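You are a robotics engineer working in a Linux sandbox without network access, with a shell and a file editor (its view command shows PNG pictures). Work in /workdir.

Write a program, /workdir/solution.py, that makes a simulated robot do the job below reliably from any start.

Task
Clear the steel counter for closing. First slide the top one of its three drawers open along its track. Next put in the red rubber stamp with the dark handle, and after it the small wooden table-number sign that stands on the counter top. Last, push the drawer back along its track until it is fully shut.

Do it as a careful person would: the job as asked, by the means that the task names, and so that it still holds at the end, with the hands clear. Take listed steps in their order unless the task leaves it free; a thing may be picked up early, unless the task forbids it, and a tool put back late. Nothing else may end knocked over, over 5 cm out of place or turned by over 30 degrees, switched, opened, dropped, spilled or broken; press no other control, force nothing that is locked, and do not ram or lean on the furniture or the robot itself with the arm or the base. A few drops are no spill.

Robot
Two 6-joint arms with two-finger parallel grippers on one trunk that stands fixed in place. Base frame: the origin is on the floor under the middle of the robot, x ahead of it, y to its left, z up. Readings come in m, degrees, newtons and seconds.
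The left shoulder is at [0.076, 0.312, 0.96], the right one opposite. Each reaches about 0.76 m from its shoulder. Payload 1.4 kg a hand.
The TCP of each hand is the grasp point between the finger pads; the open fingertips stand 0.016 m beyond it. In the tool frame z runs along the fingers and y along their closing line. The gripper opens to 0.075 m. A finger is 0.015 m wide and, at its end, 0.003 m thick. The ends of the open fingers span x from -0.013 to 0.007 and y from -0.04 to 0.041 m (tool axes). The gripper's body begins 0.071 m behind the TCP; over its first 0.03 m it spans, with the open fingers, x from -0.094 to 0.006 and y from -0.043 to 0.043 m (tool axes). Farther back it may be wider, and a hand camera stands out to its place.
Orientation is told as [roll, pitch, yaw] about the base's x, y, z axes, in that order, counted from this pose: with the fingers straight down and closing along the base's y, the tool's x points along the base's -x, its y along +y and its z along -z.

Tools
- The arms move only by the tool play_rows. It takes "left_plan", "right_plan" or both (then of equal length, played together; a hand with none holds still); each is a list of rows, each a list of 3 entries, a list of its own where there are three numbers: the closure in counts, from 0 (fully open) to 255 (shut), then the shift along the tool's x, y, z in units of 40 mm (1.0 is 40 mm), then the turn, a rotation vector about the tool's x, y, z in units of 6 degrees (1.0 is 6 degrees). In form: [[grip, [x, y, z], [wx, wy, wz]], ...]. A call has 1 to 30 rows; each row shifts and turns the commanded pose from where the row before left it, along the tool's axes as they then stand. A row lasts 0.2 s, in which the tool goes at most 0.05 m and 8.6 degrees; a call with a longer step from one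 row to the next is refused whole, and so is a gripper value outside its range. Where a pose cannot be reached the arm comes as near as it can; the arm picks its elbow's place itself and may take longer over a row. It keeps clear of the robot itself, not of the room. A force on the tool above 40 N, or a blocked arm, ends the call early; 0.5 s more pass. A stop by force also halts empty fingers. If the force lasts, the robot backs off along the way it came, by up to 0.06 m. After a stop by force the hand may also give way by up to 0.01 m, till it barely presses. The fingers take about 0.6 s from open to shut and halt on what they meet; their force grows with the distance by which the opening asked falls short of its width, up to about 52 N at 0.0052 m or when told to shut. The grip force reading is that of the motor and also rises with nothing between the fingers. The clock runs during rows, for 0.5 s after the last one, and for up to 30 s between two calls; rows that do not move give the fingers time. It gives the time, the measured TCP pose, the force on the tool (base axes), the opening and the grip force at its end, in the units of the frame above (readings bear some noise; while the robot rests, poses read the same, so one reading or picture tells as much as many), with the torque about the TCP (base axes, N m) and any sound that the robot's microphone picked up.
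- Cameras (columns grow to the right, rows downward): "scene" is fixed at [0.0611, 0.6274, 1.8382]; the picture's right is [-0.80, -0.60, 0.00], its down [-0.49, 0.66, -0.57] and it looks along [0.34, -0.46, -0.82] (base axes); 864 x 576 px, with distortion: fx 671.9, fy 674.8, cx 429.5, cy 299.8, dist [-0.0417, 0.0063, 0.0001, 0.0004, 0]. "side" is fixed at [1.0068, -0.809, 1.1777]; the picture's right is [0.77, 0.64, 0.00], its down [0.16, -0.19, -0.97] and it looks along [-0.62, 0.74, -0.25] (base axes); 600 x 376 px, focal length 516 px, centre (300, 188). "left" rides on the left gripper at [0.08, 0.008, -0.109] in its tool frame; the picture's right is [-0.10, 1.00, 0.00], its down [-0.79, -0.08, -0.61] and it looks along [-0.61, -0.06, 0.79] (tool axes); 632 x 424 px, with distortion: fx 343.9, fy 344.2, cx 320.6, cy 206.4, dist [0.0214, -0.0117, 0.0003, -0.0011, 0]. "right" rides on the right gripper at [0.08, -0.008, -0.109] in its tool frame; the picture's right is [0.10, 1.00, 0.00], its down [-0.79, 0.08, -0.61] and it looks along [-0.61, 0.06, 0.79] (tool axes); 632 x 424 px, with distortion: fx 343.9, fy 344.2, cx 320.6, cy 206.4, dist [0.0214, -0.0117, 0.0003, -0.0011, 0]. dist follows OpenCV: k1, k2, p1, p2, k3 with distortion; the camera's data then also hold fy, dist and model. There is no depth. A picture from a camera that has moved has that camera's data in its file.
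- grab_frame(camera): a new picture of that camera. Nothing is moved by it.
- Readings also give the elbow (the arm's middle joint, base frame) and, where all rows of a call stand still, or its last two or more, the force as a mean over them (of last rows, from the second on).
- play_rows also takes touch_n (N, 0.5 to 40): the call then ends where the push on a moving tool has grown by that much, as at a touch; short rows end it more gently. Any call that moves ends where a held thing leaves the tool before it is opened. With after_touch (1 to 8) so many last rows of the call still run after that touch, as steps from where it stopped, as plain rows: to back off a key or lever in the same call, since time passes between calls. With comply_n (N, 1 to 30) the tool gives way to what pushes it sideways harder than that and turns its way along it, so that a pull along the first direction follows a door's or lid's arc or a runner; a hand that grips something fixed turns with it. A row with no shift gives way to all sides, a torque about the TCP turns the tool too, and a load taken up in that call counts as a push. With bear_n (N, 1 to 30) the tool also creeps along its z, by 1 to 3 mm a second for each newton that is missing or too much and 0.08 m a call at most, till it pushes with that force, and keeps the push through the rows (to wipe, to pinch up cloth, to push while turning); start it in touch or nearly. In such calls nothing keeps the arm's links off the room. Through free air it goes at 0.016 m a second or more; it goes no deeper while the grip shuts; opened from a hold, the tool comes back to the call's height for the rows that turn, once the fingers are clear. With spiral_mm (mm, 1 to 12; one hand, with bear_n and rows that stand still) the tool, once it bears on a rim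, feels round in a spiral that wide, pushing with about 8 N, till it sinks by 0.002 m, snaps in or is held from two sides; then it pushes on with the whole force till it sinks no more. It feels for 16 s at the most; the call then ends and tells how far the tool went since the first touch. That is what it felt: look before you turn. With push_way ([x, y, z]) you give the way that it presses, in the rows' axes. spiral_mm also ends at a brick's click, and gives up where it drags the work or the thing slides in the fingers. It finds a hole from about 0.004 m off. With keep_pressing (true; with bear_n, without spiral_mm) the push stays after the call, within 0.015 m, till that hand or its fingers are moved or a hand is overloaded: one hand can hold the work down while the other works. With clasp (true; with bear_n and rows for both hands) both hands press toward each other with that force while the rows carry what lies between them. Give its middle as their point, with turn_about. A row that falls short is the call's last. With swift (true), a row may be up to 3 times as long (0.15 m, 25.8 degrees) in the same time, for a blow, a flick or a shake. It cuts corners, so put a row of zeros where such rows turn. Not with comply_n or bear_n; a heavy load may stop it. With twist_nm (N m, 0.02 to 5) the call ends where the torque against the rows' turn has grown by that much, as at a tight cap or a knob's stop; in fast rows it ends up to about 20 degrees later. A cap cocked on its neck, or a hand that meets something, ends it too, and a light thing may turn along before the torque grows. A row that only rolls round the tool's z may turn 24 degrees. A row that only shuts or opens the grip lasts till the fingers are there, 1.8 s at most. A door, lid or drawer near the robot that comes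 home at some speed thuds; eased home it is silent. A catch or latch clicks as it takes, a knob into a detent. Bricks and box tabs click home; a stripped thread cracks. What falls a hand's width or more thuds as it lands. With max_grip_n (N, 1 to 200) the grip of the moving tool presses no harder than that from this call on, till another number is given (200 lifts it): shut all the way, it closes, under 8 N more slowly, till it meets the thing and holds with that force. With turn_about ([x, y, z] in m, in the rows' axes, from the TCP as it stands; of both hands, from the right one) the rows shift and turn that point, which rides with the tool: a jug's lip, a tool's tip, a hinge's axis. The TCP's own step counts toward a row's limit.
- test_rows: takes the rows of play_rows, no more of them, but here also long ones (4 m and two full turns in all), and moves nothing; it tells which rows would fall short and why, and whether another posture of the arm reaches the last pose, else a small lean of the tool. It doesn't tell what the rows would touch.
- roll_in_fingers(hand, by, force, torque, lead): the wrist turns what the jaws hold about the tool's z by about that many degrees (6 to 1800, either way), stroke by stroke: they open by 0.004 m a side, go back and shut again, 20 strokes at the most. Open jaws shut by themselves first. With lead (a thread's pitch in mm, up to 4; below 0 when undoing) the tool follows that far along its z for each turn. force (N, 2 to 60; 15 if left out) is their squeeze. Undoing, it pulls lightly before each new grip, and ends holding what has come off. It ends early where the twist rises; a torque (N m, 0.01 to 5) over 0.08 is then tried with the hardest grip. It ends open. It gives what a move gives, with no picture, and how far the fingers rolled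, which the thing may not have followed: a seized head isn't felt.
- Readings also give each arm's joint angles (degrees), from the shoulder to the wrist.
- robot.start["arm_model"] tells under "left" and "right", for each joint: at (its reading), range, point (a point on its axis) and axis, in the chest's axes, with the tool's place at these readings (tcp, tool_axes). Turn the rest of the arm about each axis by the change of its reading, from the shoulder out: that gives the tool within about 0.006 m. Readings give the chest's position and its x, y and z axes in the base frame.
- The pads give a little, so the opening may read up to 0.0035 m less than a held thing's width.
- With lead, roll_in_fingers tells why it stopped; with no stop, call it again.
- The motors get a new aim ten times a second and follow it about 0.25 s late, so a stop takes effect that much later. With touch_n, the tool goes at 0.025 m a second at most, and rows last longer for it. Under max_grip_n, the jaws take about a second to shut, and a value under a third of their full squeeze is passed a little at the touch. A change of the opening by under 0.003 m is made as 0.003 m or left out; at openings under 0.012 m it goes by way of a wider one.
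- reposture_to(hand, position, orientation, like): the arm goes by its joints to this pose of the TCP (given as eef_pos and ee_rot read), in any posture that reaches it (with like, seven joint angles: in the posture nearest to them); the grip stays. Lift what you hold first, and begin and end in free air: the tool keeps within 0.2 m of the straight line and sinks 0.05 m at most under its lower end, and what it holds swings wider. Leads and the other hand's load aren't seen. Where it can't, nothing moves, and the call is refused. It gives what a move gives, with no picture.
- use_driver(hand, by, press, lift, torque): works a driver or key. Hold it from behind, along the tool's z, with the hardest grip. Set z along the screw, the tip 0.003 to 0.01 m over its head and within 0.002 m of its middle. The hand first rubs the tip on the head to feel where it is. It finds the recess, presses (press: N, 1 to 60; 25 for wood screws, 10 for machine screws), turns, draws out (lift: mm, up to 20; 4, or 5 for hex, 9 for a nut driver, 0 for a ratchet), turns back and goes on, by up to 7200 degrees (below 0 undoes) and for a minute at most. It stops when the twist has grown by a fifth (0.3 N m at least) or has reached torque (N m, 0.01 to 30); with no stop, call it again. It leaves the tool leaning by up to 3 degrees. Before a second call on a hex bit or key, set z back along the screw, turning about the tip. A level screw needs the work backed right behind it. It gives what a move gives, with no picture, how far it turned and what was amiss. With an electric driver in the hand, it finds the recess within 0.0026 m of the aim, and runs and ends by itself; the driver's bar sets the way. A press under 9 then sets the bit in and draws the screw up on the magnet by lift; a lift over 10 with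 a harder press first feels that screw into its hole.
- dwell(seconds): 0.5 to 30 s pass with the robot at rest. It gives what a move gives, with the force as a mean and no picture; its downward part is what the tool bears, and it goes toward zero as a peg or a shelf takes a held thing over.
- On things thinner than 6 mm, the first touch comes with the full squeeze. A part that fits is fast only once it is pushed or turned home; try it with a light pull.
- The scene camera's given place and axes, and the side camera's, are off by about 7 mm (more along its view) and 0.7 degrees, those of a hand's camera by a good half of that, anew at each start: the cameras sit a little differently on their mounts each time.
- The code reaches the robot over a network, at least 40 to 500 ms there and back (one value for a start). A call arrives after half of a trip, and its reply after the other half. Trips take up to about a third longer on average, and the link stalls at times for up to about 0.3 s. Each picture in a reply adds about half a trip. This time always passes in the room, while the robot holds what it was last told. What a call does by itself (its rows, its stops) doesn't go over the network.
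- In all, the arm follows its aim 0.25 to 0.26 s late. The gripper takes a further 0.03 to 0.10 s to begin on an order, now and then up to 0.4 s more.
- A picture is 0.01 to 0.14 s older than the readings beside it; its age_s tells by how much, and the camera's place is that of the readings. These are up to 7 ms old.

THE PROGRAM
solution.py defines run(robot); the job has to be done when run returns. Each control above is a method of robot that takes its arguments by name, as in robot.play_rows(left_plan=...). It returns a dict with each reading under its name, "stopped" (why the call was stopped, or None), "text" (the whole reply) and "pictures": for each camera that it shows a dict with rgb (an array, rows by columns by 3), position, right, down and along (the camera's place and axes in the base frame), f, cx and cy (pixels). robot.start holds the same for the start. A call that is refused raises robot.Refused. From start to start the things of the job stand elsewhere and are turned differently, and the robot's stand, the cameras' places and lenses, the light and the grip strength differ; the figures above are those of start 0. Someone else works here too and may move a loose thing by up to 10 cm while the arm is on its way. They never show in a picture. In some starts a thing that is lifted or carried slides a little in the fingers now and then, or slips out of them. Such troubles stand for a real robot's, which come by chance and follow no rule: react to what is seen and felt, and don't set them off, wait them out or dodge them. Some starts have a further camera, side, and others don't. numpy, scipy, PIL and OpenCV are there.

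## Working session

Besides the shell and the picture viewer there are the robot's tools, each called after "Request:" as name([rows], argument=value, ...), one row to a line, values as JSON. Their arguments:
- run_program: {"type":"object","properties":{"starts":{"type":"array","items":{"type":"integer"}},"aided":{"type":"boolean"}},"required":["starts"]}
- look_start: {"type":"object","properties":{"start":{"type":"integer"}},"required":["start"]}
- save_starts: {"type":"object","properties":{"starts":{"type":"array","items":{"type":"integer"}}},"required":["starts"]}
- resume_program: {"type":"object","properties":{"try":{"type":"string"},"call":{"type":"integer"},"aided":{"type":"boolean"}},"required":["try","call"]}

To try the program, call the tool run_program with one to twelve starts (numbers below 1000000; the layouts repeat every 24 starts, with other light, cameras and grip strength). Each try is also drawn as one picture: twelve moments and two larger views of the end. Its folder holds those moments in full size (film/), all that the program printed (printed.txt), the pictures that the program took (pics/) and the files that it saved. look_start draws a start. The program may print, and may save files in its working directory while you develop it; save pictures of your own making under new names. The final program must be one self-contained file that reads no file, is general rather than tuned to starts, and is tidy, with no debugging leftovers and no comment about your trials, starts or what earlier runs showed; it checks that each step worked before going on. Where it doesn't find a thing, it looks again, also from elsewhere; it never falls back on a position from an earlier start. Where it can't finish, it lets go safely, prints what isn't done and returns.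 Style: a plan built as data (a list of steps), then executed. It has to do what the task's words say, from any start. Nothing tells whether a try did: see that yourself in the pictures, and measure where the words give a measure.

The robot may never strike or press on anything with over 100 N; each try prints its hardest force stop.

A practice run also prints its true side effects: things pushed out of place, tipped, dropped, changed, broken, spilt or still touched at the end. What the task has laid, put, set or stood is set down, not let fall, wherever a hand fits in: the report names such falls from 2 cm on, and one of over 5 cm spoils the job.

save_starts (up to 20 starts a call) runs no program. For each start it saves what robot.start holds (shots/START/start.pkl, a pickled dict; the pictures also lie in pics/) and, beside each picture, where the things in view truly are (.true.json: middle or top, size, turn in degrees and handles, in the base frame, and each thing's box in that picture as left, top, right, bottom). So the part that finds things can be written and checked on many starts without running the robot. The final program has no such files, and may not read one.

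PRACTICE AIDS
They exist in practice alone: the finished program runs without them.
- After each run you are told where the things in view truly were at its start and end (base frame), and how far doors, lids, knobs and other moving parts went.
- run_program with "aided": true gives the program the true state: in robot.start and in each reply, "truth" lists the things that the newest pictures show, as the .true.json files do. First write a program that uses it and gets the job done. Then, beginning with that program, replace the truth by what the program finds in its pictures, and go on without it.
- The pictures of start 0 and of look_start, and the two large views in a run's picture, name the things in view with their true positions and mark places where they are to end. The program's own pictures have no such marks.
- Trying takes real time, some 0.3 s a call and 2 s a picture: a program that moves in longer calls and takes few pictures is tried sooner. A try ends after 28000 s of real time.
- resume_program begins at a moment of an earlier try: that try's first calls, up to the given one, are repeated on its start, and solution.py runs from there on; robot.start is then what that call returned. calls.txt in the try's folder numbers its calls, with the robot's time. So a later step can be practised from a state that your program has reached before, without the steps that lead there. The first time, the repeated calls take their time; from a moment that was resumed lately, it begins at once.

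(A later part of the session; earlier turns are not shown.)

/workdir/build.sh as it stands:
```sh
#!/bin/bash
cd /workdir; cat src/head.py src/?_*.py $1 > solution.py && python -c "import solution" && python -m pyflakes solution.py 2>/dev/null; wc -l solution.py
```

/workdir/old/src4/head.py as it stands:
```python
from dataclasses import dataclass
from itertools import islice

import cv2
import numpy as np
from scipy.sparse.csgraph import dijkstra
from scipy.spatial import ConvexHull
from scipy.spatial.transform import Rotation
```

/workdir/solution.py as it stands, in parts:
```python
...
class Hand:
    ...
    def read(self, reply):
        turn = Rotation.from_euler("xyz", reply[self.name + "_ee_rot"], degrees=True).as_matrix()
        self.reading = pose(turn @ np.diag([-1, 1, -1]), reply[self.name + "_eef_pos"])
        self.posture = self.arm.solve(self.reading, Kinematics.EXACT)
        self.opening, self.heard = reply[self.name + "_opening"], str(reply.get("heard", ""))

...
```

Request:
run_program(starts=[98,136], aided=true)

```text
start 98: the program ran to its end; ended at 457 s after 189 calls; force stops 0; side effects: none; picture: runs/017_start98/film.png
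truly, at the start (base frame, m): top counter drawer middle [0.601, 0.393, 0.744], slid to 0.0 (shut 0.0, open 0.46); paid stamp middle [0.638, 0.2, 0.916], turned -117.0 degrees; table number middle [0.391, 0.265, 0.921], turned -102.0 degrees; dish cloth middle [0.472, 0.747, 0.897], its own corners [[0.574, 0.737, 0.891], [0.456, 0.716, 0.881], [0.361, 0.787, 0.881], [0.573, 0.807, 0.881]], 34% lying open
truly, at the end (base frame, m): top counter drawer middle [0.601, 0.393, 0.744], slid to 0.0 (shut 0.0, open 0.46); paid stamp middle [0.656, 0.478, 0.749], turned -133.0 degrees; table number middle [0.493, 0.417, 0.754], turned 180.0 degrees; dish cloth middle [0.472, 0.747, 0.897], its own corners [[0.574, 0.737, 0.891], [0.456, 0.716, 0.881], [0.361, 0.787, 0.881], [0.573, 0.807, 0.881]], 34% lying open
truly, parts that move: top counter drawer slides from 0 (shut) to 460 (open) mm: 0 at the start, 0 to 398.8 on the way, 0 at the end; middle counter drawer slides from 0 (shut) to 460 (open) mm: 0 at the start, 0 to 0 on the way, 0 at the end; calculator zero key slides from 0 (shut) to 2 (open) mm: -0 at the start, -0 to -0 on the way, -0 at the end; calculator divide key slides from 0 (shut) to 2 (open) mm: -0 at the start, -0 to -0 on the way, -0 at the end; calculator two key slides from 0 (shut) to 2 (open) mm: -0 at the start, -0 to -0 on the way, -0 at the end
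put the stamp into the drawer: the stamp has slipped out of the fingers
put the sign into the drawer: the sign has slipped out of the fingers
put the sign into the drawer: the sign has moved
The stamp and the sign are in the top drawer, and it is shut.

start 136: the program ran to its end; ended at 570 s after 199 calls; force stops 0; side effects: none; picture: runs/017_start136/film.png
truly, at the start (base frame, m): top counter drawer middle [0.632, -0.077, 0.744], slid to 0.0 (shut 0.0, open 0.46); paid stamp middle [0.518, -0.008, 0.916], turned -42.0 degrees; table number middle [0.445, -0.048, 0.921], turned 151.0 degrees; dish cloth middle [0.792, 0.265, 0.897], its own corners [[0.856, 0.186, 0.891], [0.759, 0.255, 0.881], [0.741, 0.372, 0.881], [0.905, 0.236, 0.881]], 34% lying open
truly, at the end (base frame, m): top counter drawer middle [0.632, -0.077, 0.744], slid to 0.0 (shut 0.0, open 0.46); table number middle [0.497, -0.125, 0.764], turned -134.0 degrees
truly, parts that move: top counter drawer slides from 0 (shut) to 460 (open) mm: 0 at the start, 0 to 205.4 on the way, 0 at the end; middle counter drawer slides from 0 (shut) to 460 (open) mm: 0 at the start, 0 to 0 on the way, 0 at the end; calculator clear key slides from 0 (shut) to 2 (open) mm: -0 at the start, -0 to -0 on the way, -0 at the end
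put the stamp into the drawer: the stamp has slipped out of the fingers
put the sign into the drawer: the sign has slipped out of the fingers
The stamp and the sign are in the top drawer, and it is shut.
```

```bash
cd /workdir && python - <<'E'
import glob
fs=['src/head.py']+sorted(glob.glob('src/?_*.py'))
for f in fs:
    s=open(f).read().strip('\n')+'\n'
    open(f,'w').write(s+('' if f==fs[-1] else '\n\n'))
E
./build.sh; grep -nE "truth|pickle|open\(|FAULT|_LOG|dbg|debug|TODO|print\(" solution.py; awk 'length>120' solution.py | wc -l; grep -n "#" solution.py | grep -v -- "------" | cut -c1-150; sed -n 1,16p solution.py
```

```text
1908 solution.py
1896:            print(f"{step.title}: {setback}")
1906:            print("Not done: " + "; ".join(left.title for left in PLAN[done:]) + ".")
1908:    print("The stamp and the sign are in the top drawer, and it is shut.")
0
199:    UNSEEN = 0.08  # the line evidence that a hidden point counts for
216:        self.quality, self.things = 0.0, []  # how well the counter matches it, and the things that it shows
338:MARGIN = np.radians(4)  # the least room that a planned pose leaves to a joint's end
347:         Box([-1, -1, 0], [-0.15, 1, 2])]  # the last one is the unseen room behind the robot
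355:FINGER = np.array([  # y counts from the pad
387:        self.square = turn - np.radians(model["at"][3] - 90)  # the elbow's turn where it reads 90
390:        self.limits[2, 0] = np.radians(12) - self.square  # clear of the stretched elbow
525:# Its frame: on the floor under the middle of the shut top handle, with u along the front, to the
526:# right of one who faces it, and v into the counter. The drawer's frame slides out with the drawer.
705:    PLAY = np.repeat([0.0025, 0.006], 3)  # shift of a hand and turn of its camera; both change with posture
707:    GOOD = 0.19  # the least quality of a fit that is believed
713:        self.enough_edges = 3.5  # fewer edges than this can't calibrate an arm: they may be mistaken for others
777:    places = places[place_of(inverse(level_pose(places)), np.zeros(3))[:, 1] < 0.15]  # the robot isn't behind it
784:# A thing's frame: in the middle of its sole, with x along its long side and z up.
901:    merit: float = 1.0  # the best grade that it can get
913:    lying: list  # the turns [about x, about y], in degrees, in which it lies when tipped over
918:    lost_at: np.ndarray = np.inf  # where a picture from near by last failed to show it
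987:        by_wall = 0.024  # no roll's core fits nearer to a wall
1027:EYE = np.array([0.08, 0.0, -0.109])  # about where a hand's camera sits in the tool's frame
1028:GAZE = unit([-0.36, 0.0, 0.93])  # its line of sight just over the fingertips
1042:        self.told = self.reading  # the commanded pose, in the robot's own terms
1044:        self.load = np.zeros((0, 4))  # spheres of what it holds, in the tool's frame
1045:        self.way_out = None  # in close quarters: the opening with which it can back out
1168:# A grade is 1 where there is ample room, 0 where a pose is just possible and below 0 where it isn't.
1170:BAR_OPENING = 0.042  # the jaws' opening on the way onto the handle and off it
1171:BAR_DEPTH = 0.003  # how far the grasp point goes past the middle of the bar
1173:SPARE_TO_TAKE, SPARE_TO_LEAVE = 0.036, 0.02  # how much wider than a thing the jaws open
1175:DOWNWARD = np.array([[0.0, 1, 0], [1, 0, 0], [0, 0, -1]])  # fingers down, closing along x
1254:        self.spared = spared  # points [u, v] in the drawer that it had better keep away from
1256:        self.misses = 0  # how often the thing hasn't got down to its spot
1257:        self.rest = self.in_hand = None  # once it is held: how it rested, and its pose in the tool's frame
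1258:        self.taken_from = None  # the level that it stood on
1396:CLUTTER_TOP = TOP + 0.11  # how high other things may stand on the counter
1397:SURE_MATCH = 0.37  # the least match of an outline that is believed
1410:        self.transfer = None  # set while a hand holds a thing
1458:            self.belief.forget(name, Belief.MOUNT)  # so that a line that was once mistaken doesn't mislead for good
1533:THING_GRIP, BAR_GRIP = 30, 200  # newtons
1534:HARDEST_PUSH = 0.045  # how far the soft arm's aim may run ahead of a drawer that has stopped
1535:TRUE_SHARE = 0.985  # how much of a hand's travel, as read, reaches the drawer; the rest bends the arm
"""Puts the stamp and the table-number sign into the counter's top drawer, and shuts it.

The counter, its drawer and the two things are found by fitting models of their edges to the pictures;
the same fits correct the arms' readings. Grips, spots in the drawer and ways through the air are
planned from what has been seen. The job itself is the list PLAN at the end of the file.
Lengths are in metres and angles in radians.
"""
from dataclasses import dataclass
from itertools import islice

import cv2
import numpy as np
from scipy.spatial import ConvexHull
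from scipy.spatial.transform import Rotation
```

Request:
run_program(starts=[2400,2402,2404,2406,2408,2410,2412,2414,2416,2418,2420,2422], aided=false)

```text
start 2400: the program ran to its end; ended at 283 s after 129 calls; force stops 0; side effects: none; picture: runs/018_start2400/film.png
truly, at the start (base frame, m): top counter drawer middle [0.551, 0.343, 0.744], slid to 0.0 (shut 0.0, open 0.46); paid stamp middle [0.587, 0.273, 0.916], turned 39.0 degrees; table number middle [0.503, 0.256, 0.921], turned -12.0 degrees; dish cloth middle [0.422, 0.697, 0.897], its own corners [[0.524, 0.687, 0.891], [0.406, 0.666, 0.881], [0.311, 0.737, 0.881], [0.523, 0.757, 0.881]], 34% lying open; dish cloth middle [0.6, 0.611, 0.898], its own corners [[0.645, 0.714, 0.881], [0.601, 0.642, 0.881], [0.609, 0.571, 0.881], [0.69, 0.599, 0.881]], 27% lying open; middle counter drawer middle [0.551, 0.337, 0.544], slid to 0.0 (shut 0.0, open 0.46)
truly, at the end (base frame, m): top counter drawer middle [0.551, 0.343, 0.744], slid to 0.0 (shut 0.0, open 0.46); paid stamp middle [0.553, 0.419, 0.749], turned -1.0 degrees; table number middle [0.44, 0.384, 0.754], turned -12.0 degrees; dish cloth middle [0.422, 0.697, 0.897], its own corners [[0.524, 0.687, 0.891], [0.406, 0.666, 0.881], [0.311, 0.737, 0.881], [0.523, 0.757, 0.881]], 34% lying open
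truly, parts that move: top counter drawer slides from 0 (shut) to 460 (open) mm: 0 at the start, 0 to 399.9 on the way, 0 at the end; middle counter drawer slides from 0 (shut) to 460 (open) mm: 0 at the start, 0 to 0 on the way, 0 at the end; calculator clear key slides from 0 (shut) to 2 (open) mm: -0 at the start, -0 to -0 on the way, -0 at the end; calculator one key slides from 0 (shut) to 2 (open) mm: -0 at the start, -0 to -0 on the way, -0 at the end; calculator zero key slides from 0 (shut) to 2 (open) mm: -0 at the start, -0 to -0 on the way, -0 at the end; calculator two key slides from 0 (shut) to 2 (open) mm: -0 at the start, -0 to -0 on the way, -0 at the end; calculator four key slides from 0 (shut) to 2 (open) mm: -0 at the start, -0 to -0 on the way, -0 at the end; calculator divide key slides from 0 (shut) to 2 (open) mm: -0 at the start, -0 to -0 on the way, -0 at the end
The stamp and the sign are in the top drawer, and it is shut.

start 2402: the program ran to its end; ended at 286 s after 134 calls; force stops 0; side effects: none; picture: runs/018_start2402/film.png
truly, at the start (base frame, m): top counter drawer middle [0.601, 0.393, 0.744], slid to 0.0 (shut 0.0, open 0.46); paid stamp middle [0.638, 0.2, 0.916], turned -117.0 degrees; table number middle [0.391, 0.265, 0.921], turned -102.0 degrees; dish cloth middle [0.472, 0.747, 0.897], its own corners [[0.574, 0.737, 0.891], [0.456, 0.716, 0.881], [0.361, 0.787, 0.881], [0.573, 0.807, 0.881]], 34% lying open
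truly, at the end (base frame, m): top counter drawer middle [0.601, 0.393, 0.744], slid to 0.0 (shut 0.0, open 0.46); paid stamp middle [0.545, 0.348, 0.749], turned -167.0 degrees; table number middle [0.495, 0.422, 0.754], turned -92.0 degrees; dish cloth middle [0.472, 0.747, 0.897], its own corners [[0.574, 0.737, 0.891], [0.456, 0.716, 0.881], [0.361, 0.787, 0.881], [0.573, 0.807, 0.881]], 34% lying open
truly, parts that move: top counter drawer slides from 0 (shut) to 460 (open) mm: 0 at the start, 0 to 398.1 on the way, 0 at the end; middle counter drawer slides from 0 (shut) to 460 (open) mm: 0 at the start, 0 to 0 on the way, 0 at the end; calculator zero key slides from 0 (shut) to 2 (open) mm: -0 at the start, -0 to -0 on the way, -0 at the end; calculator one key slides from 0 (shut) to 2 (open) mm: -0 at the start, -0 to -0 on the way, -0 at the end; calculator divide key slides from 0 (shut) to 2 (open) mm: -0 at the start, -0 to -0 on the way, -0 at the end; calculator two key slides from 0 (shut) to 2 (open) mm: -0 at the start, -0 to -0 on the way, -0 at the end
The stamp and the sign are in the top drawer, and it is shut.

start 2404: the program ran to its end; ended at 260 s after 129 calls; force stops 0; side effects: none; picture: runs/018_start2404/film.png
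truly, at the start (base frame, m): top counter drawer middle [0.551, 0.343, 0.744], slid to 0.0 (shut 0.0, open 0.46); paid stamp middle [0.455, 0.24, 0.916], turned -92.0 degrees; table number middle [0.398, 0.144, 0.921], turned -94.0 degrees; dish cloth middle [0.422, 0.697, 0.897], its own corners [[0.524, 0.687, 0.891], [0.406, 0.666, 0.881], [0.311, 0.737, 0.881], [0.523, 0.757, 0.881]], 34% lying open; dish cloth middle [0.6, 0.611, 0.898], its own corners [[0.645, 0.714, 0.881], [0.601, 0.642, 0.881], [0.609, 0.571, 0.881], [0.69, 0.599, 0.881]], 27% lying open; middle counter drawer middle [0.551, 0.337, 0.544], slid to 0.0 (shut 0.0, open 0.46)
truly, at the end (base frame, m): top counter drawer middle [0.551, 0.343, 0.744], slid to -0.0 (shut 0.0, open 0.46); paid stamp middle [0.439, 0.414, 0.749], turned -102.0 degrees; table number middle [0.532, 0.411, 0.754], turned -141.0 degrees; dish cloth middle [0.422, 0.697, 0.897], its own corners [[0.524, 0.687, 0.891], [0.406, 0.666, 0.881], [0.311, 0.737, 0.881], [0.523, 0.757, 0.881]], 34% lying open
truly, parts that move: top counter drawer slides from 0 (shut) to 460 (open) mm: 0 at the start, 0 to 398.7 on the way, -0 at the end; middle counter drawer slides from 0 (shut) to 460 (open) mm: 0 at the start, 0 to 0 on the way, 0 at the end
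The stamp and the sign are in the top drawer, and it is shut.

start 2406: the program ran to its end; ended at 248 s after 121 calls; force stops 0; side effects: none; picture: runs/018_start2406/film.png
truly, at the start (base frame, m): top counter drawer middle [0.551, 0.343, 0.744], slid to 0.0 (shut 0.0, open 0.46); paid stamp middle [0.459, 0.264, 0.916], turned -168.0 degrees; table number middle [0.421, 0.168, 0.921], turned -130.0 degrees; dish cloth middle [0.422, 0.697, 0.897], its own corners [[0.524, 0.687, 0.891], [0.406, 0.666, 0.881], [0.311, 0.737, 0.881], [0.523, 0.757, 0.881]], 34% lying open; dish cloth middle [0.6, 0.611, 0.898], its own corners [[0.645, 0.714, 0.881], [0.601, 0.642, 0.881], [0.609, 0.571, 0.881], [0.69, 0.599, 0.881]], 27% lying open; middle counter drawer middle [0.551, 0.337, 0.544], slid to 0.0 (shut 0.0, open 0.46)
truly, at the end (base frame, m): top counter drawer middle [0.551, 0.343, 0.744], slid to 0.0 (shut 0.0, open 0.46); paid stamp middle [0.602, 0.425, 0.749], turned -166.0 degrees; table number middle [0.506, 0.392, 0.754], turned -97.0 degrees; dish cloth middle [0.422, 0.697, 0.897], its own corners [[0.524, 0.687, 0.891], [0.406, 0.666, 0.881], [0.311, 0.737, 0.881], [0.523, 0.757, 0.881]], 34% lying open
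truly, parts that move: top counter drawer slides from 0 (shut) to 460 (open) mm: 0 at the start, 0 to 398.3 on the way, 0 at the end; middle counter drawer slides from 0 (shut) to 460 (open) mm: 0 at the start, 0 to 0 on the way, 0 at the end; calculator one key slides from 0 (shut) to 2 (open) mm: -0 at the start, -0 to -0 on the way, -0 at the end; calculator zero key slides from 0 (shut) to 2 (open) mm: -0 at the start, -0 to -0 on the way, -0 at the end
The stamp and the sign are in the top drawer, and it is shut.

start 2408: the program ran to its end; ended at 278 s after 131 calls; force stops 0; side effects: none; picture: runs/018_start2408/film.png
truly, at the start (base frame, m): top counter drawer middle [0.551, 0.343, 0.744], slid to 0.0 (shut 0.0, open 0.46); paid stamp middle [0.503, 0.154, 0.916], turned 41.0 degrees; table number middle [0.425, 0.22, 0.921], turned -165.0 degrees; dish cloth middle [0.422, 0.697, 0.897], its own corners [[0.524, 0.687, 0.891], [0.406, 0.666, 0.881], [0.311, 0.737, 0.881], [0.523, 0.757, 0.881]], 34% lying open; dish cloth middle [0.6, 0.611, 0.898], its own corners [[0.645, 0.714, 0.881], [0.601, 0.642, 0.881], [0.609, 0.571, 0.881], [0.69, 0.599, 0.881]], 27% lying open
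truly, at the end (base frame, m): top counter drawer middle [0.551, 0.343, 0.744], slid to 0.0 (shut 0.0, open 0.46); paid stamp middle [0.442, 0.317, 0.749], turned 19.0 degrees; table number middle [0.439, 0.412, 0.754], turned 167.0 degrees; dish cloth middle [0.422, 0.697, 0.897], its own corners [[0.524, 0.687, 0.891], [0.406, 0.666, 0.881], [0.311, 0.737, 0.881], [0.523, 0.757, 0.881]], 34% lying open
truly, parts that move: top counter drawer slides from 0 (shut) to 460 (open) mm: 0 at the start, 0 to 398.8 on the way, 0 at the end; middle counter drawer slides from 0 (shut) to 460 (open) mm: 0 at the start, 0 to 0 on the way, 0 at the end
The stamp and the sign are in the top drawer, and it is shut.

start 2410: the program ran to its end; ended at 282 s after 129 calls; force stops 0; side effects: none; picture: runs/018_start2410/film.png
truly, at the start (base frame, m): top counter drawer middle [0.703, 0.206, 0.744], slid to 0.0 (shut 0.0, open 0.46); paid stamp middle [0.588, 0.12, 0.916], turned 116.0 degrees; table number middle [0.53, 0.231, 0.921], turned -22.0 degrees
truly, at the end (base frame, m): top counter drawer middle [0.703, 0.206, 0.744], slid to 0.0 (shut 0.0, open 0.46); paid stamp middle [0.655, 0.22, 0.749], turned 143.0 degrees; inside of the top counter drawer top [0.758, 0.261, 0.713], turned 135.0 degrees; table number middle [0.609, 0.269, 0.754], turned 35.0 degrees
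truly, parts that move: top counter drawer slides from 0 (shut) to 460 (open) mm: 0 at the start, 0 to 309.4 on the way, 0 at the end; middle counter drawer slides from 0 (shut) to 460 (open) mm: 0 at the start, 0 to 0 on the way, 0 at the end; calculator clear key slides from 0 (shut) to 2 (open) mm: -0 at the start, -0 to -0 on the way, -0 at the end; calculator zero key slides from 0 (shut) to 2 (open) mm: -0 at the start, -0 to -0 on the way, -0 at the end
The stamp and the sign are in the top drawer, and it is shut.

start 2412: the program ran to its end; ended at 337 s after 148 calls; force stops 0; side effects: none; picture: runs/018_start2412/film.png
truly, at the start (base frame, m): top counter drawer middle [0.551, 0.443, 0.744], slid to 0.0 (shut 0.0, open 0.46); paid stamp middle [0.542, 0.248, 0.916], turned -138.0 degrees; table number middle [0.369, 0.446, 0.921], turned -70.0 degrees; dish cloth middle [0.422, 0.797, 0.897], its own corners [[0.524, 0.787, 0.891], [0.406, 0.766, 0.881], [0.311, 0.837, 0.881], [0.523, 0.857, 0.881]], 34% lying open
truly, at the end (base frame, m): top counter drawer middle [0.551, 0.443, 0.744], slid to 0.0 (shut 0.0, open 0.46); paid stamp middle [0.545, 0.516, 0.749], turned -165.0 degrees; table number middle [0.44, 0.496, 0.754], turned -93.0 degrees; dish cloth middle [0.422, 0.797, 0.897], its own corners [[0.524, 0.787, 0.891], [0.406, 0.766, 0.881], [0.311, 0.837, 0.881], [0.523, 0.857, 0.881]], 34% lying open
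truly, parts that move: top counter drawer slides from 0 (shut) to 460 (open) mm: 0 at the start, 0 to 399.3 on the way, 0 at the end; middle counter drawer slides from 0 (shut) to 460 (open) mm: 0 at the start, 0 to 0 on the way, 0 at the end; calculator zero key slides from 0 (shut) to 2 (open) mm: -0 at the start, -0 to -0 on the way, -0 at the end; calculator divide key slides from 0 (shut) to 2 (open) mm: -0 at the start, -0 to -0 on the way, -0 at the end
The stamp and the sign are in the top drawer, and it is shut.

start 2414: the program ran to its end; ended at 230 s after 110 calls; force stops 0; side effects: number was dropped, not set down; table number was let fall 24 cm into its place; picture: runs/018_start2414/film.png
truly, at the start (base frame, m): top counter drawer middle [0.703, 0.065, 0.744], slid to 0.0 (shut 0.0, open 0.46); paid stamp middle [0.455, 0.052, 0.916], turned 65.0 degrees; table number middle [0.488, 0.146, 0.921], turned 141.0 degrees
truly, at the end (base frame, m): top counter drawer middle [0.703, 0.065, 0.744], slid to 0.0 (shut 0.0, open 0.46); paid stamp middle [0.665, 0.072, 0.749], turned 1.0 degrees; table number middle [0.55, 0.087, 0.759], turned -174.0 degrees; soy milk slide middle [-0.228, 0.645, 1.134], slid to 0.1 (shut 0.0, open 0.1); snow ice slide middle [-0.299, 0.574, 1.068], slid to 0.0 (shut 0.0, open 0.1); dumplings slide middle [-0.228, 0.645, 1.266], slid to 0.1 (shut 0.0, open 0.1)
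truly, parts that move: top counter drawer slides from 0 (shut) to 460 (open) mm: 0 at the start, 0 to 303.5 on the way, 0 at the end; soy milk slide slides from 0 (shut) to 100 (open) mm: 100 at the start, 100 to 100 on the way, 100 at the end; snow ice slide slides from 0 (shut) to 100 (open) mm: 0 at the start, 0 to 0 on the way, 0 at the end; middle counter drawer slides from 0 (shut) to 460 (open) mm: 0 at the start, 0 to 0 on the way, 0 at the end; calculator clear key slides from 0 (shut) to 2 (open) mm: -0 at the start, -0 to -0 on the way, -0 at the end; dumplings slide slides from 0 (shut) to 100 (open) mm: 100 at the start, 100 to 100 on the way, 100 at the end
put the sign into the drawer: the sign has slipped out of the fingers
The stamp and the sign are in the top drawer, and it is shut.

start 2416: the program ran to its end; ended at 366 s after 140 calls; force stops 0; side effects: none; picture: runs/018_start2416/film.png
truly, at the start (base frame, m): top counter drawer middle [0.632, -0.077, 0.744], slid to 0.0 (shut 0.0, open 0.46); paid stamp middle [0.518, -0.008, 0.916], turned -42.0 degrees; table number middle [0.445, -0.048, 0.921], turned 151.0 degrees; dish cloth middle [0.792, 0.265, 0.897], its own corners [[0.856, 0.186, 0.891], [0.759, 0.255, 0.881], [0.741, 0.372, 0.881], [0.905, 0.236, 0.881]], 34% lying open
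truly, at the end (base frame, m): top counter drawer middle [0.632, -0.077, 0.744], slid to 0.0 (shut 0.0, open 0.46); paid stamp middle [0.491, -0.105, 0.754], turned 43.0 degrees; table number middle [0.452, -0.076, 0.764], turned -132.0 degrees
truly, parts that move: top counter drawer slides from 0 (shut) to 460 (open) mm: 0 at the start, 0 to 205.5 on the way, 0 at the end; middle counter drawer slides from 0 (shut) to 460 (open) mm: 0 at the start, 0 to 0 on the way, 0 at the end
put the stamp into the drawer: the stamp can't go on: there is no room for it
The stamp and the sign are in the top drawer, and it is shut.

start 2418: the program ran to its end; ended at 259 s after 127 calls; force stops 0; side effects: none; picture: runs/018_start2418/film.png
truly, at the start (base frame, m): top counter drawer middle [0.551, 0.443, 0.744], slid to 0.0 (shut 0.0, open 0.46); paid stamp middle [0.529, 0.395, 0.916], turned 84.0 degrees; table number middle [0.396, 0.288, 0.921], turned 68.0 degrees; dish cloth middle [0.422, 0.797, 0.897], its own corners [[0.524, 0.787, 0.891], [0.406, 0.766, 0.881], [0.311, 0.837, 0.881], [0.523, 0.857, 0.881]], 34% lying open; middle counter drawer middle [0.551, 0.437, 0.544], slid to 0.0 (shut 0.0, open 0.46)
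truly, at the end (base frame, m): top counter drawer middle [0.551, 0.443, 0.744], slid to 0.0 (shut 0.0, open 0.46); paid stamp middle [0.444, 0.417, 0.749], turned 86.0 degrees; table number middle [0.446, 0.517, 0.754], turned 0.0 degrees; dish cloth middle [0.422, 0.797, 0.897], its own corners [[0.524, 0.787, 0.891], [0.406, 0.766, 0.881], [0.311, 0.837, 0.881], [0.523, 0.857, 0.881]], 34% lying open
truly, parts that move: top counter drawer slides from 0 (shut) to 460 (open) mm: 0 at the start, 0 to 399.4 on the way, 0 at the end; middle counter drawer slides from 0 (shut) to 460 (open) mm: 0 at the start, 0 to 0 on the way, 0 at the end; calculator clear key slides from 0 (shut) to 2 (open) mm: -0 at the start, -0 to -0 on the way, -0 at the end; calculator one key slides from 0 (shut) to 2 (open) mm: -0 at the start, -0 to -0 on the way, -0 at the end; calculator zero key slides from 0 (shut) to 2 (open) mm: -0 at the start, -0 to -0 on the way, -0 at the end; calculator four key slides from 0 (shut) to 2 (open) mm: -0 at the start, -0 to -0 on the way, -0 at the end; calculator two key slides from 0 (shut) to 2 (open) mm: -0 at the start, -0 to -0 on the way, -0 at the end; calculator divide key slides from 0 (shut) to 2 (open) mm: -0 at the start, -0 to -0 on the way, -0 at the end
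The stamp and the sign are in the top drawer, and it is shut.

start 2420: the program ran to its end; ended at 385 s after 164 calls; force stops 0; side effects: none; picture: runs/018_start2420/film.png
truly, at the start (base frame, m): top counter drawer middle [0.601, 0.393, 0.744], slid to 0.0 (shut 0.0, open 0.46); paid stamp middle [0.563, 0.333, 0.916], turned 44.0 degrees; table number middle [0.443, 0.33, 0.921], turned 143.0 degrees; dish cloth middle [0.472, 0.747, 0.897], its own corners [[0.574, 0.737, 0.891], [0.456, 0.716, 0.881], [0.361, 0.787, 0.881], [0.573, 0.807, 0.881]], 34% lying open; dish cloth middle [0.65, 0.661, 0.898], its own corners [[0.695, 0.764, 0.881], [0.651, 0.692, 0.881], [0.659, 0.621, 0.881], [0.74, 0.649, 0.881]], 27% lying open
truly, at the end (base frame, m): top counter drawer middle [0.601, 0.393, 0.744], slid to 0.0 (shut 0.0, open 0.46); paid stamp middle [0.497, 0.355, 0.749], turned -7.0 degrees; table number middle [0.479, 0.463, 0.754], turned 166.0 degrees; dish cloth middle [0.472, 0.747, 0.897], its own corners [[0.574, 0.737, 0.891], [0.456, 0.716, 0.881], [0.361, 0.787, 0.881], [0.573, 0.807, 0.881]], 34% lying open
truly, parts that move: top counter drawer slides from 0 (shut) to 460 (open) mm: 0 at the start, 0 to 396.9 on the way, 0 at the end; middle counter drawer slides from 0 (shut) to 460 (open) mm: 0 at the start, 0 to 0 on the way, 0 at the end; calculator clear key slides from 0 (shut) to 2 (open) mm: -0 at the start, -0 to -0 on the way, -0 at the end; calculator zero key slides from 0 (shut) to 2 (open) mm: -0 at the start, -0 to -0 on the way, -0 at the end; calculator two key slides from 0 (shut) to 2 (open) mm: -0 at the start, -0 to -0 on the way, -0 at the end; calculator divide key slides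 from 0 (shut) to 2 (open) mm: -0 at the start, -0 to -0 on the way, -0 at the end; calculator three key slides from 0 (shut) to 2 (open) mm: -0 at the start, -0 to -0 on the way, -0 at the end; calculator equals key slides from 0 (shut) to 2 (open) mm: -0 at the start, -0 to -0 on the way, -0 at the end
put the sign into the drawer: the sign has moved
put the sign into the drawer: the sign has slipped out of the fingers
The stamp and the sign are in the top drawer, and it is shut.

start 2422: the program ran to its end; ended at 242 s after 123 calls; force stops 0; side effects: none; picture: runs/018_start2422/film.png
truly, at the start (base frame, m): top counter drawer middle [0.703, 0.206, 0.744], slid to 0.0 (shut 0.0, open 0.46); paid stamp middle [0.472, 0.158, 0.916], turned -84.0 degrees; table number middle [0.513, 0.283, 0.921], turned -46.0 degrees
truly, at the end (base frame, m): top counter drawer middle [0.703, 0.206, 0.744], slid to 0.0 (shut 0.0, open 0.46); paid stamp middle [0.618, 0.282, 0.749], turned -132.0 degrees; table number middle [0.667, 0.229, 0.754], turned 25.0 degrees
truly, parts that move: top counter drawer slides from 0 (shut) to 460 (open) mm: 0 at the start, 0 to 309.9 on the way, 0 at the end; middle counter drawer slides from 0 (shut) to 460 (open) mm: 0 at the start, 0 to 0 on the way, 0 at the end; calculator clear key slides from 0 (shut) to 2 (open) mm: -0 at the start, -0 to -0 on the way, -0 at the end
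The stamp and the sign are in the top drawer, and it is shut.
```

```bash
cd /workdir; ls; ls runs | tail -15; cat runs/018_start2414/printed.txt; cat runs/018_start2414/calls.txt | tail -80; wc -l src/*.py
```

```text
ba.pkl
ba.py
build.sh
buildf.sh
ca.pkl
ca.txt
cb.pkl
cb.txt
cont.pkl
dbg.py
dev.py
ex1.py
ex2.py
ex3.py
f1.py
f2.py
f3.py
fault.py
geo1.py
geo2.py
held.pkl
j1.py
j2.py
j3.py
j4.py
k1.py
kin.py
lib.py
m2.py
mont.py
mv.py
mv2.py
old
pics
rec.py
runs
rv.py
shots
solution.py
src
start0
summ.py
t1.py
t10.py
t11.py
t12.py
t13.py
t14.py
t15.py
t16.py
t17.py
t18.py
t19.py
t2.py
t20.py
t21.py
t22.py
t23.py
t24.py
t25.py
t26.py
t27.py
t28.py
t29.py
t3.py
t30.py
t31.py
t32.py
t33.py
t34.py
t4.py
t5.py
t6.py
t7.py
t8.py
t9.py
tr.py
v1.py
v2.py
v3.py
v4.py
v5.py
v6.py
v7.py
v8.py
v9.py
va.pkl
vb.pkl
view
016_start98
017_start136
017_start98
018_start2400
018_start2402
018_start2404
018_start2406
018_start2408
018_start2410
018_start2412
018_start2414
018_start2416
018_start2418
018_start2420
018_start2422
put the sign into the drawer: the sign has slipped out of the fingers
The stamp and the sign are in the top drawer, and it is shut.
31 52.8 s play_rows
32 52.9 s grab_frame
33 58.9 s play_rows
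34 64.8 s play_rows
35 64.9 s grab_frame
36 72.3 s play_rows
37 72.4 s grab_frame
38 85.7 s play_rows
39 85.8 s grab_frame
40 92.0 s play_rows
41 93.1 s play_rows
42 93.2 s grab_frame
43 97.0 s play_rows
44 98.1 s play_rows
45 99.1 s play_rows
46 100.2 s play_rows
47 100.3 s grab_frame
48 104.5 s play_rows
49 105.7 s play_rows
50 108.2 s play_rows
51 110.0 s play_rows
52 110.1 s grab_frame
53 114.6 s play_rows
54 114.7 s grab_frame
55 116.6 s play_rows
56 120.1 s play_rows
57 120.2 s grab_frame
58 122.4 s play_rows
59 123.4 s play_rows
60 124.4 s play_rows
61 125.5 s play_rows
62 127.3 s play_rows
63 128.5 s play_rows
64 129.8 s play_rows
65 131.0 s play_rows
66 132.4 s play_rows
67 134.9 s play_rows
68 136.1 s play_rows
69 136.2 s grab_frame
70 142.3 s play_rows
71 143.3 s play_rows
72 143.4 s grab_frame
73 152.1 s play_rows
74 152.2 s grab_frame
75 157.8 s play_rows
76 158.8 s play_rows
77 158.9 s grab_frame
78 163.3 s play_rows
79 164.3 s play_rows
80 164.5 s grab_frame
81 168.9 s play_rows
82 169.9 s play_rows
83 172.3 s play_rows
84 174.2 s play_rows
85 174.3 s grab_frame
86 178.2 s play_rows
87 179.3 s play_rows
88 181.4 s play_rows
89 186.8 s play_rows
90 188.0 s play_rows
91 188.2 s grab_frame
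92 195.2 s play_rows
93 197.0 s play_rows
94 197.1 s grab_frame
95 198.6 s play_rows
96 200.6 s play_rows
97 201.7 s play_rows
98 202.7 s play_rows
99 208.1 s play_rows
100 211.2 s play_rows
101 212.4 s play_rows
102 213.6 s play_rows
103 214.7 s play_rows
104 216.7 s play_rows
105 218.0 s play_rows
106 218.1 s grab_frame
107 221.2 s play_rows
108 222.4 s play_rows
109 222.5 s grab_frame
110 229.5 s play_rows
  167 src/a_geom.py
  151 src/b_view.py
  189 src/c_arm.py
   82 src/d_counter.py
  177 src/e_lines.py
  165 src/f_things.py
   77 src/g_contents.py
  142 src/h_hand.py
   16 src/head.py
  227 src/i_plan.py
  136 src/j_room.py
  379 src/k_job.py
 1908 total
```

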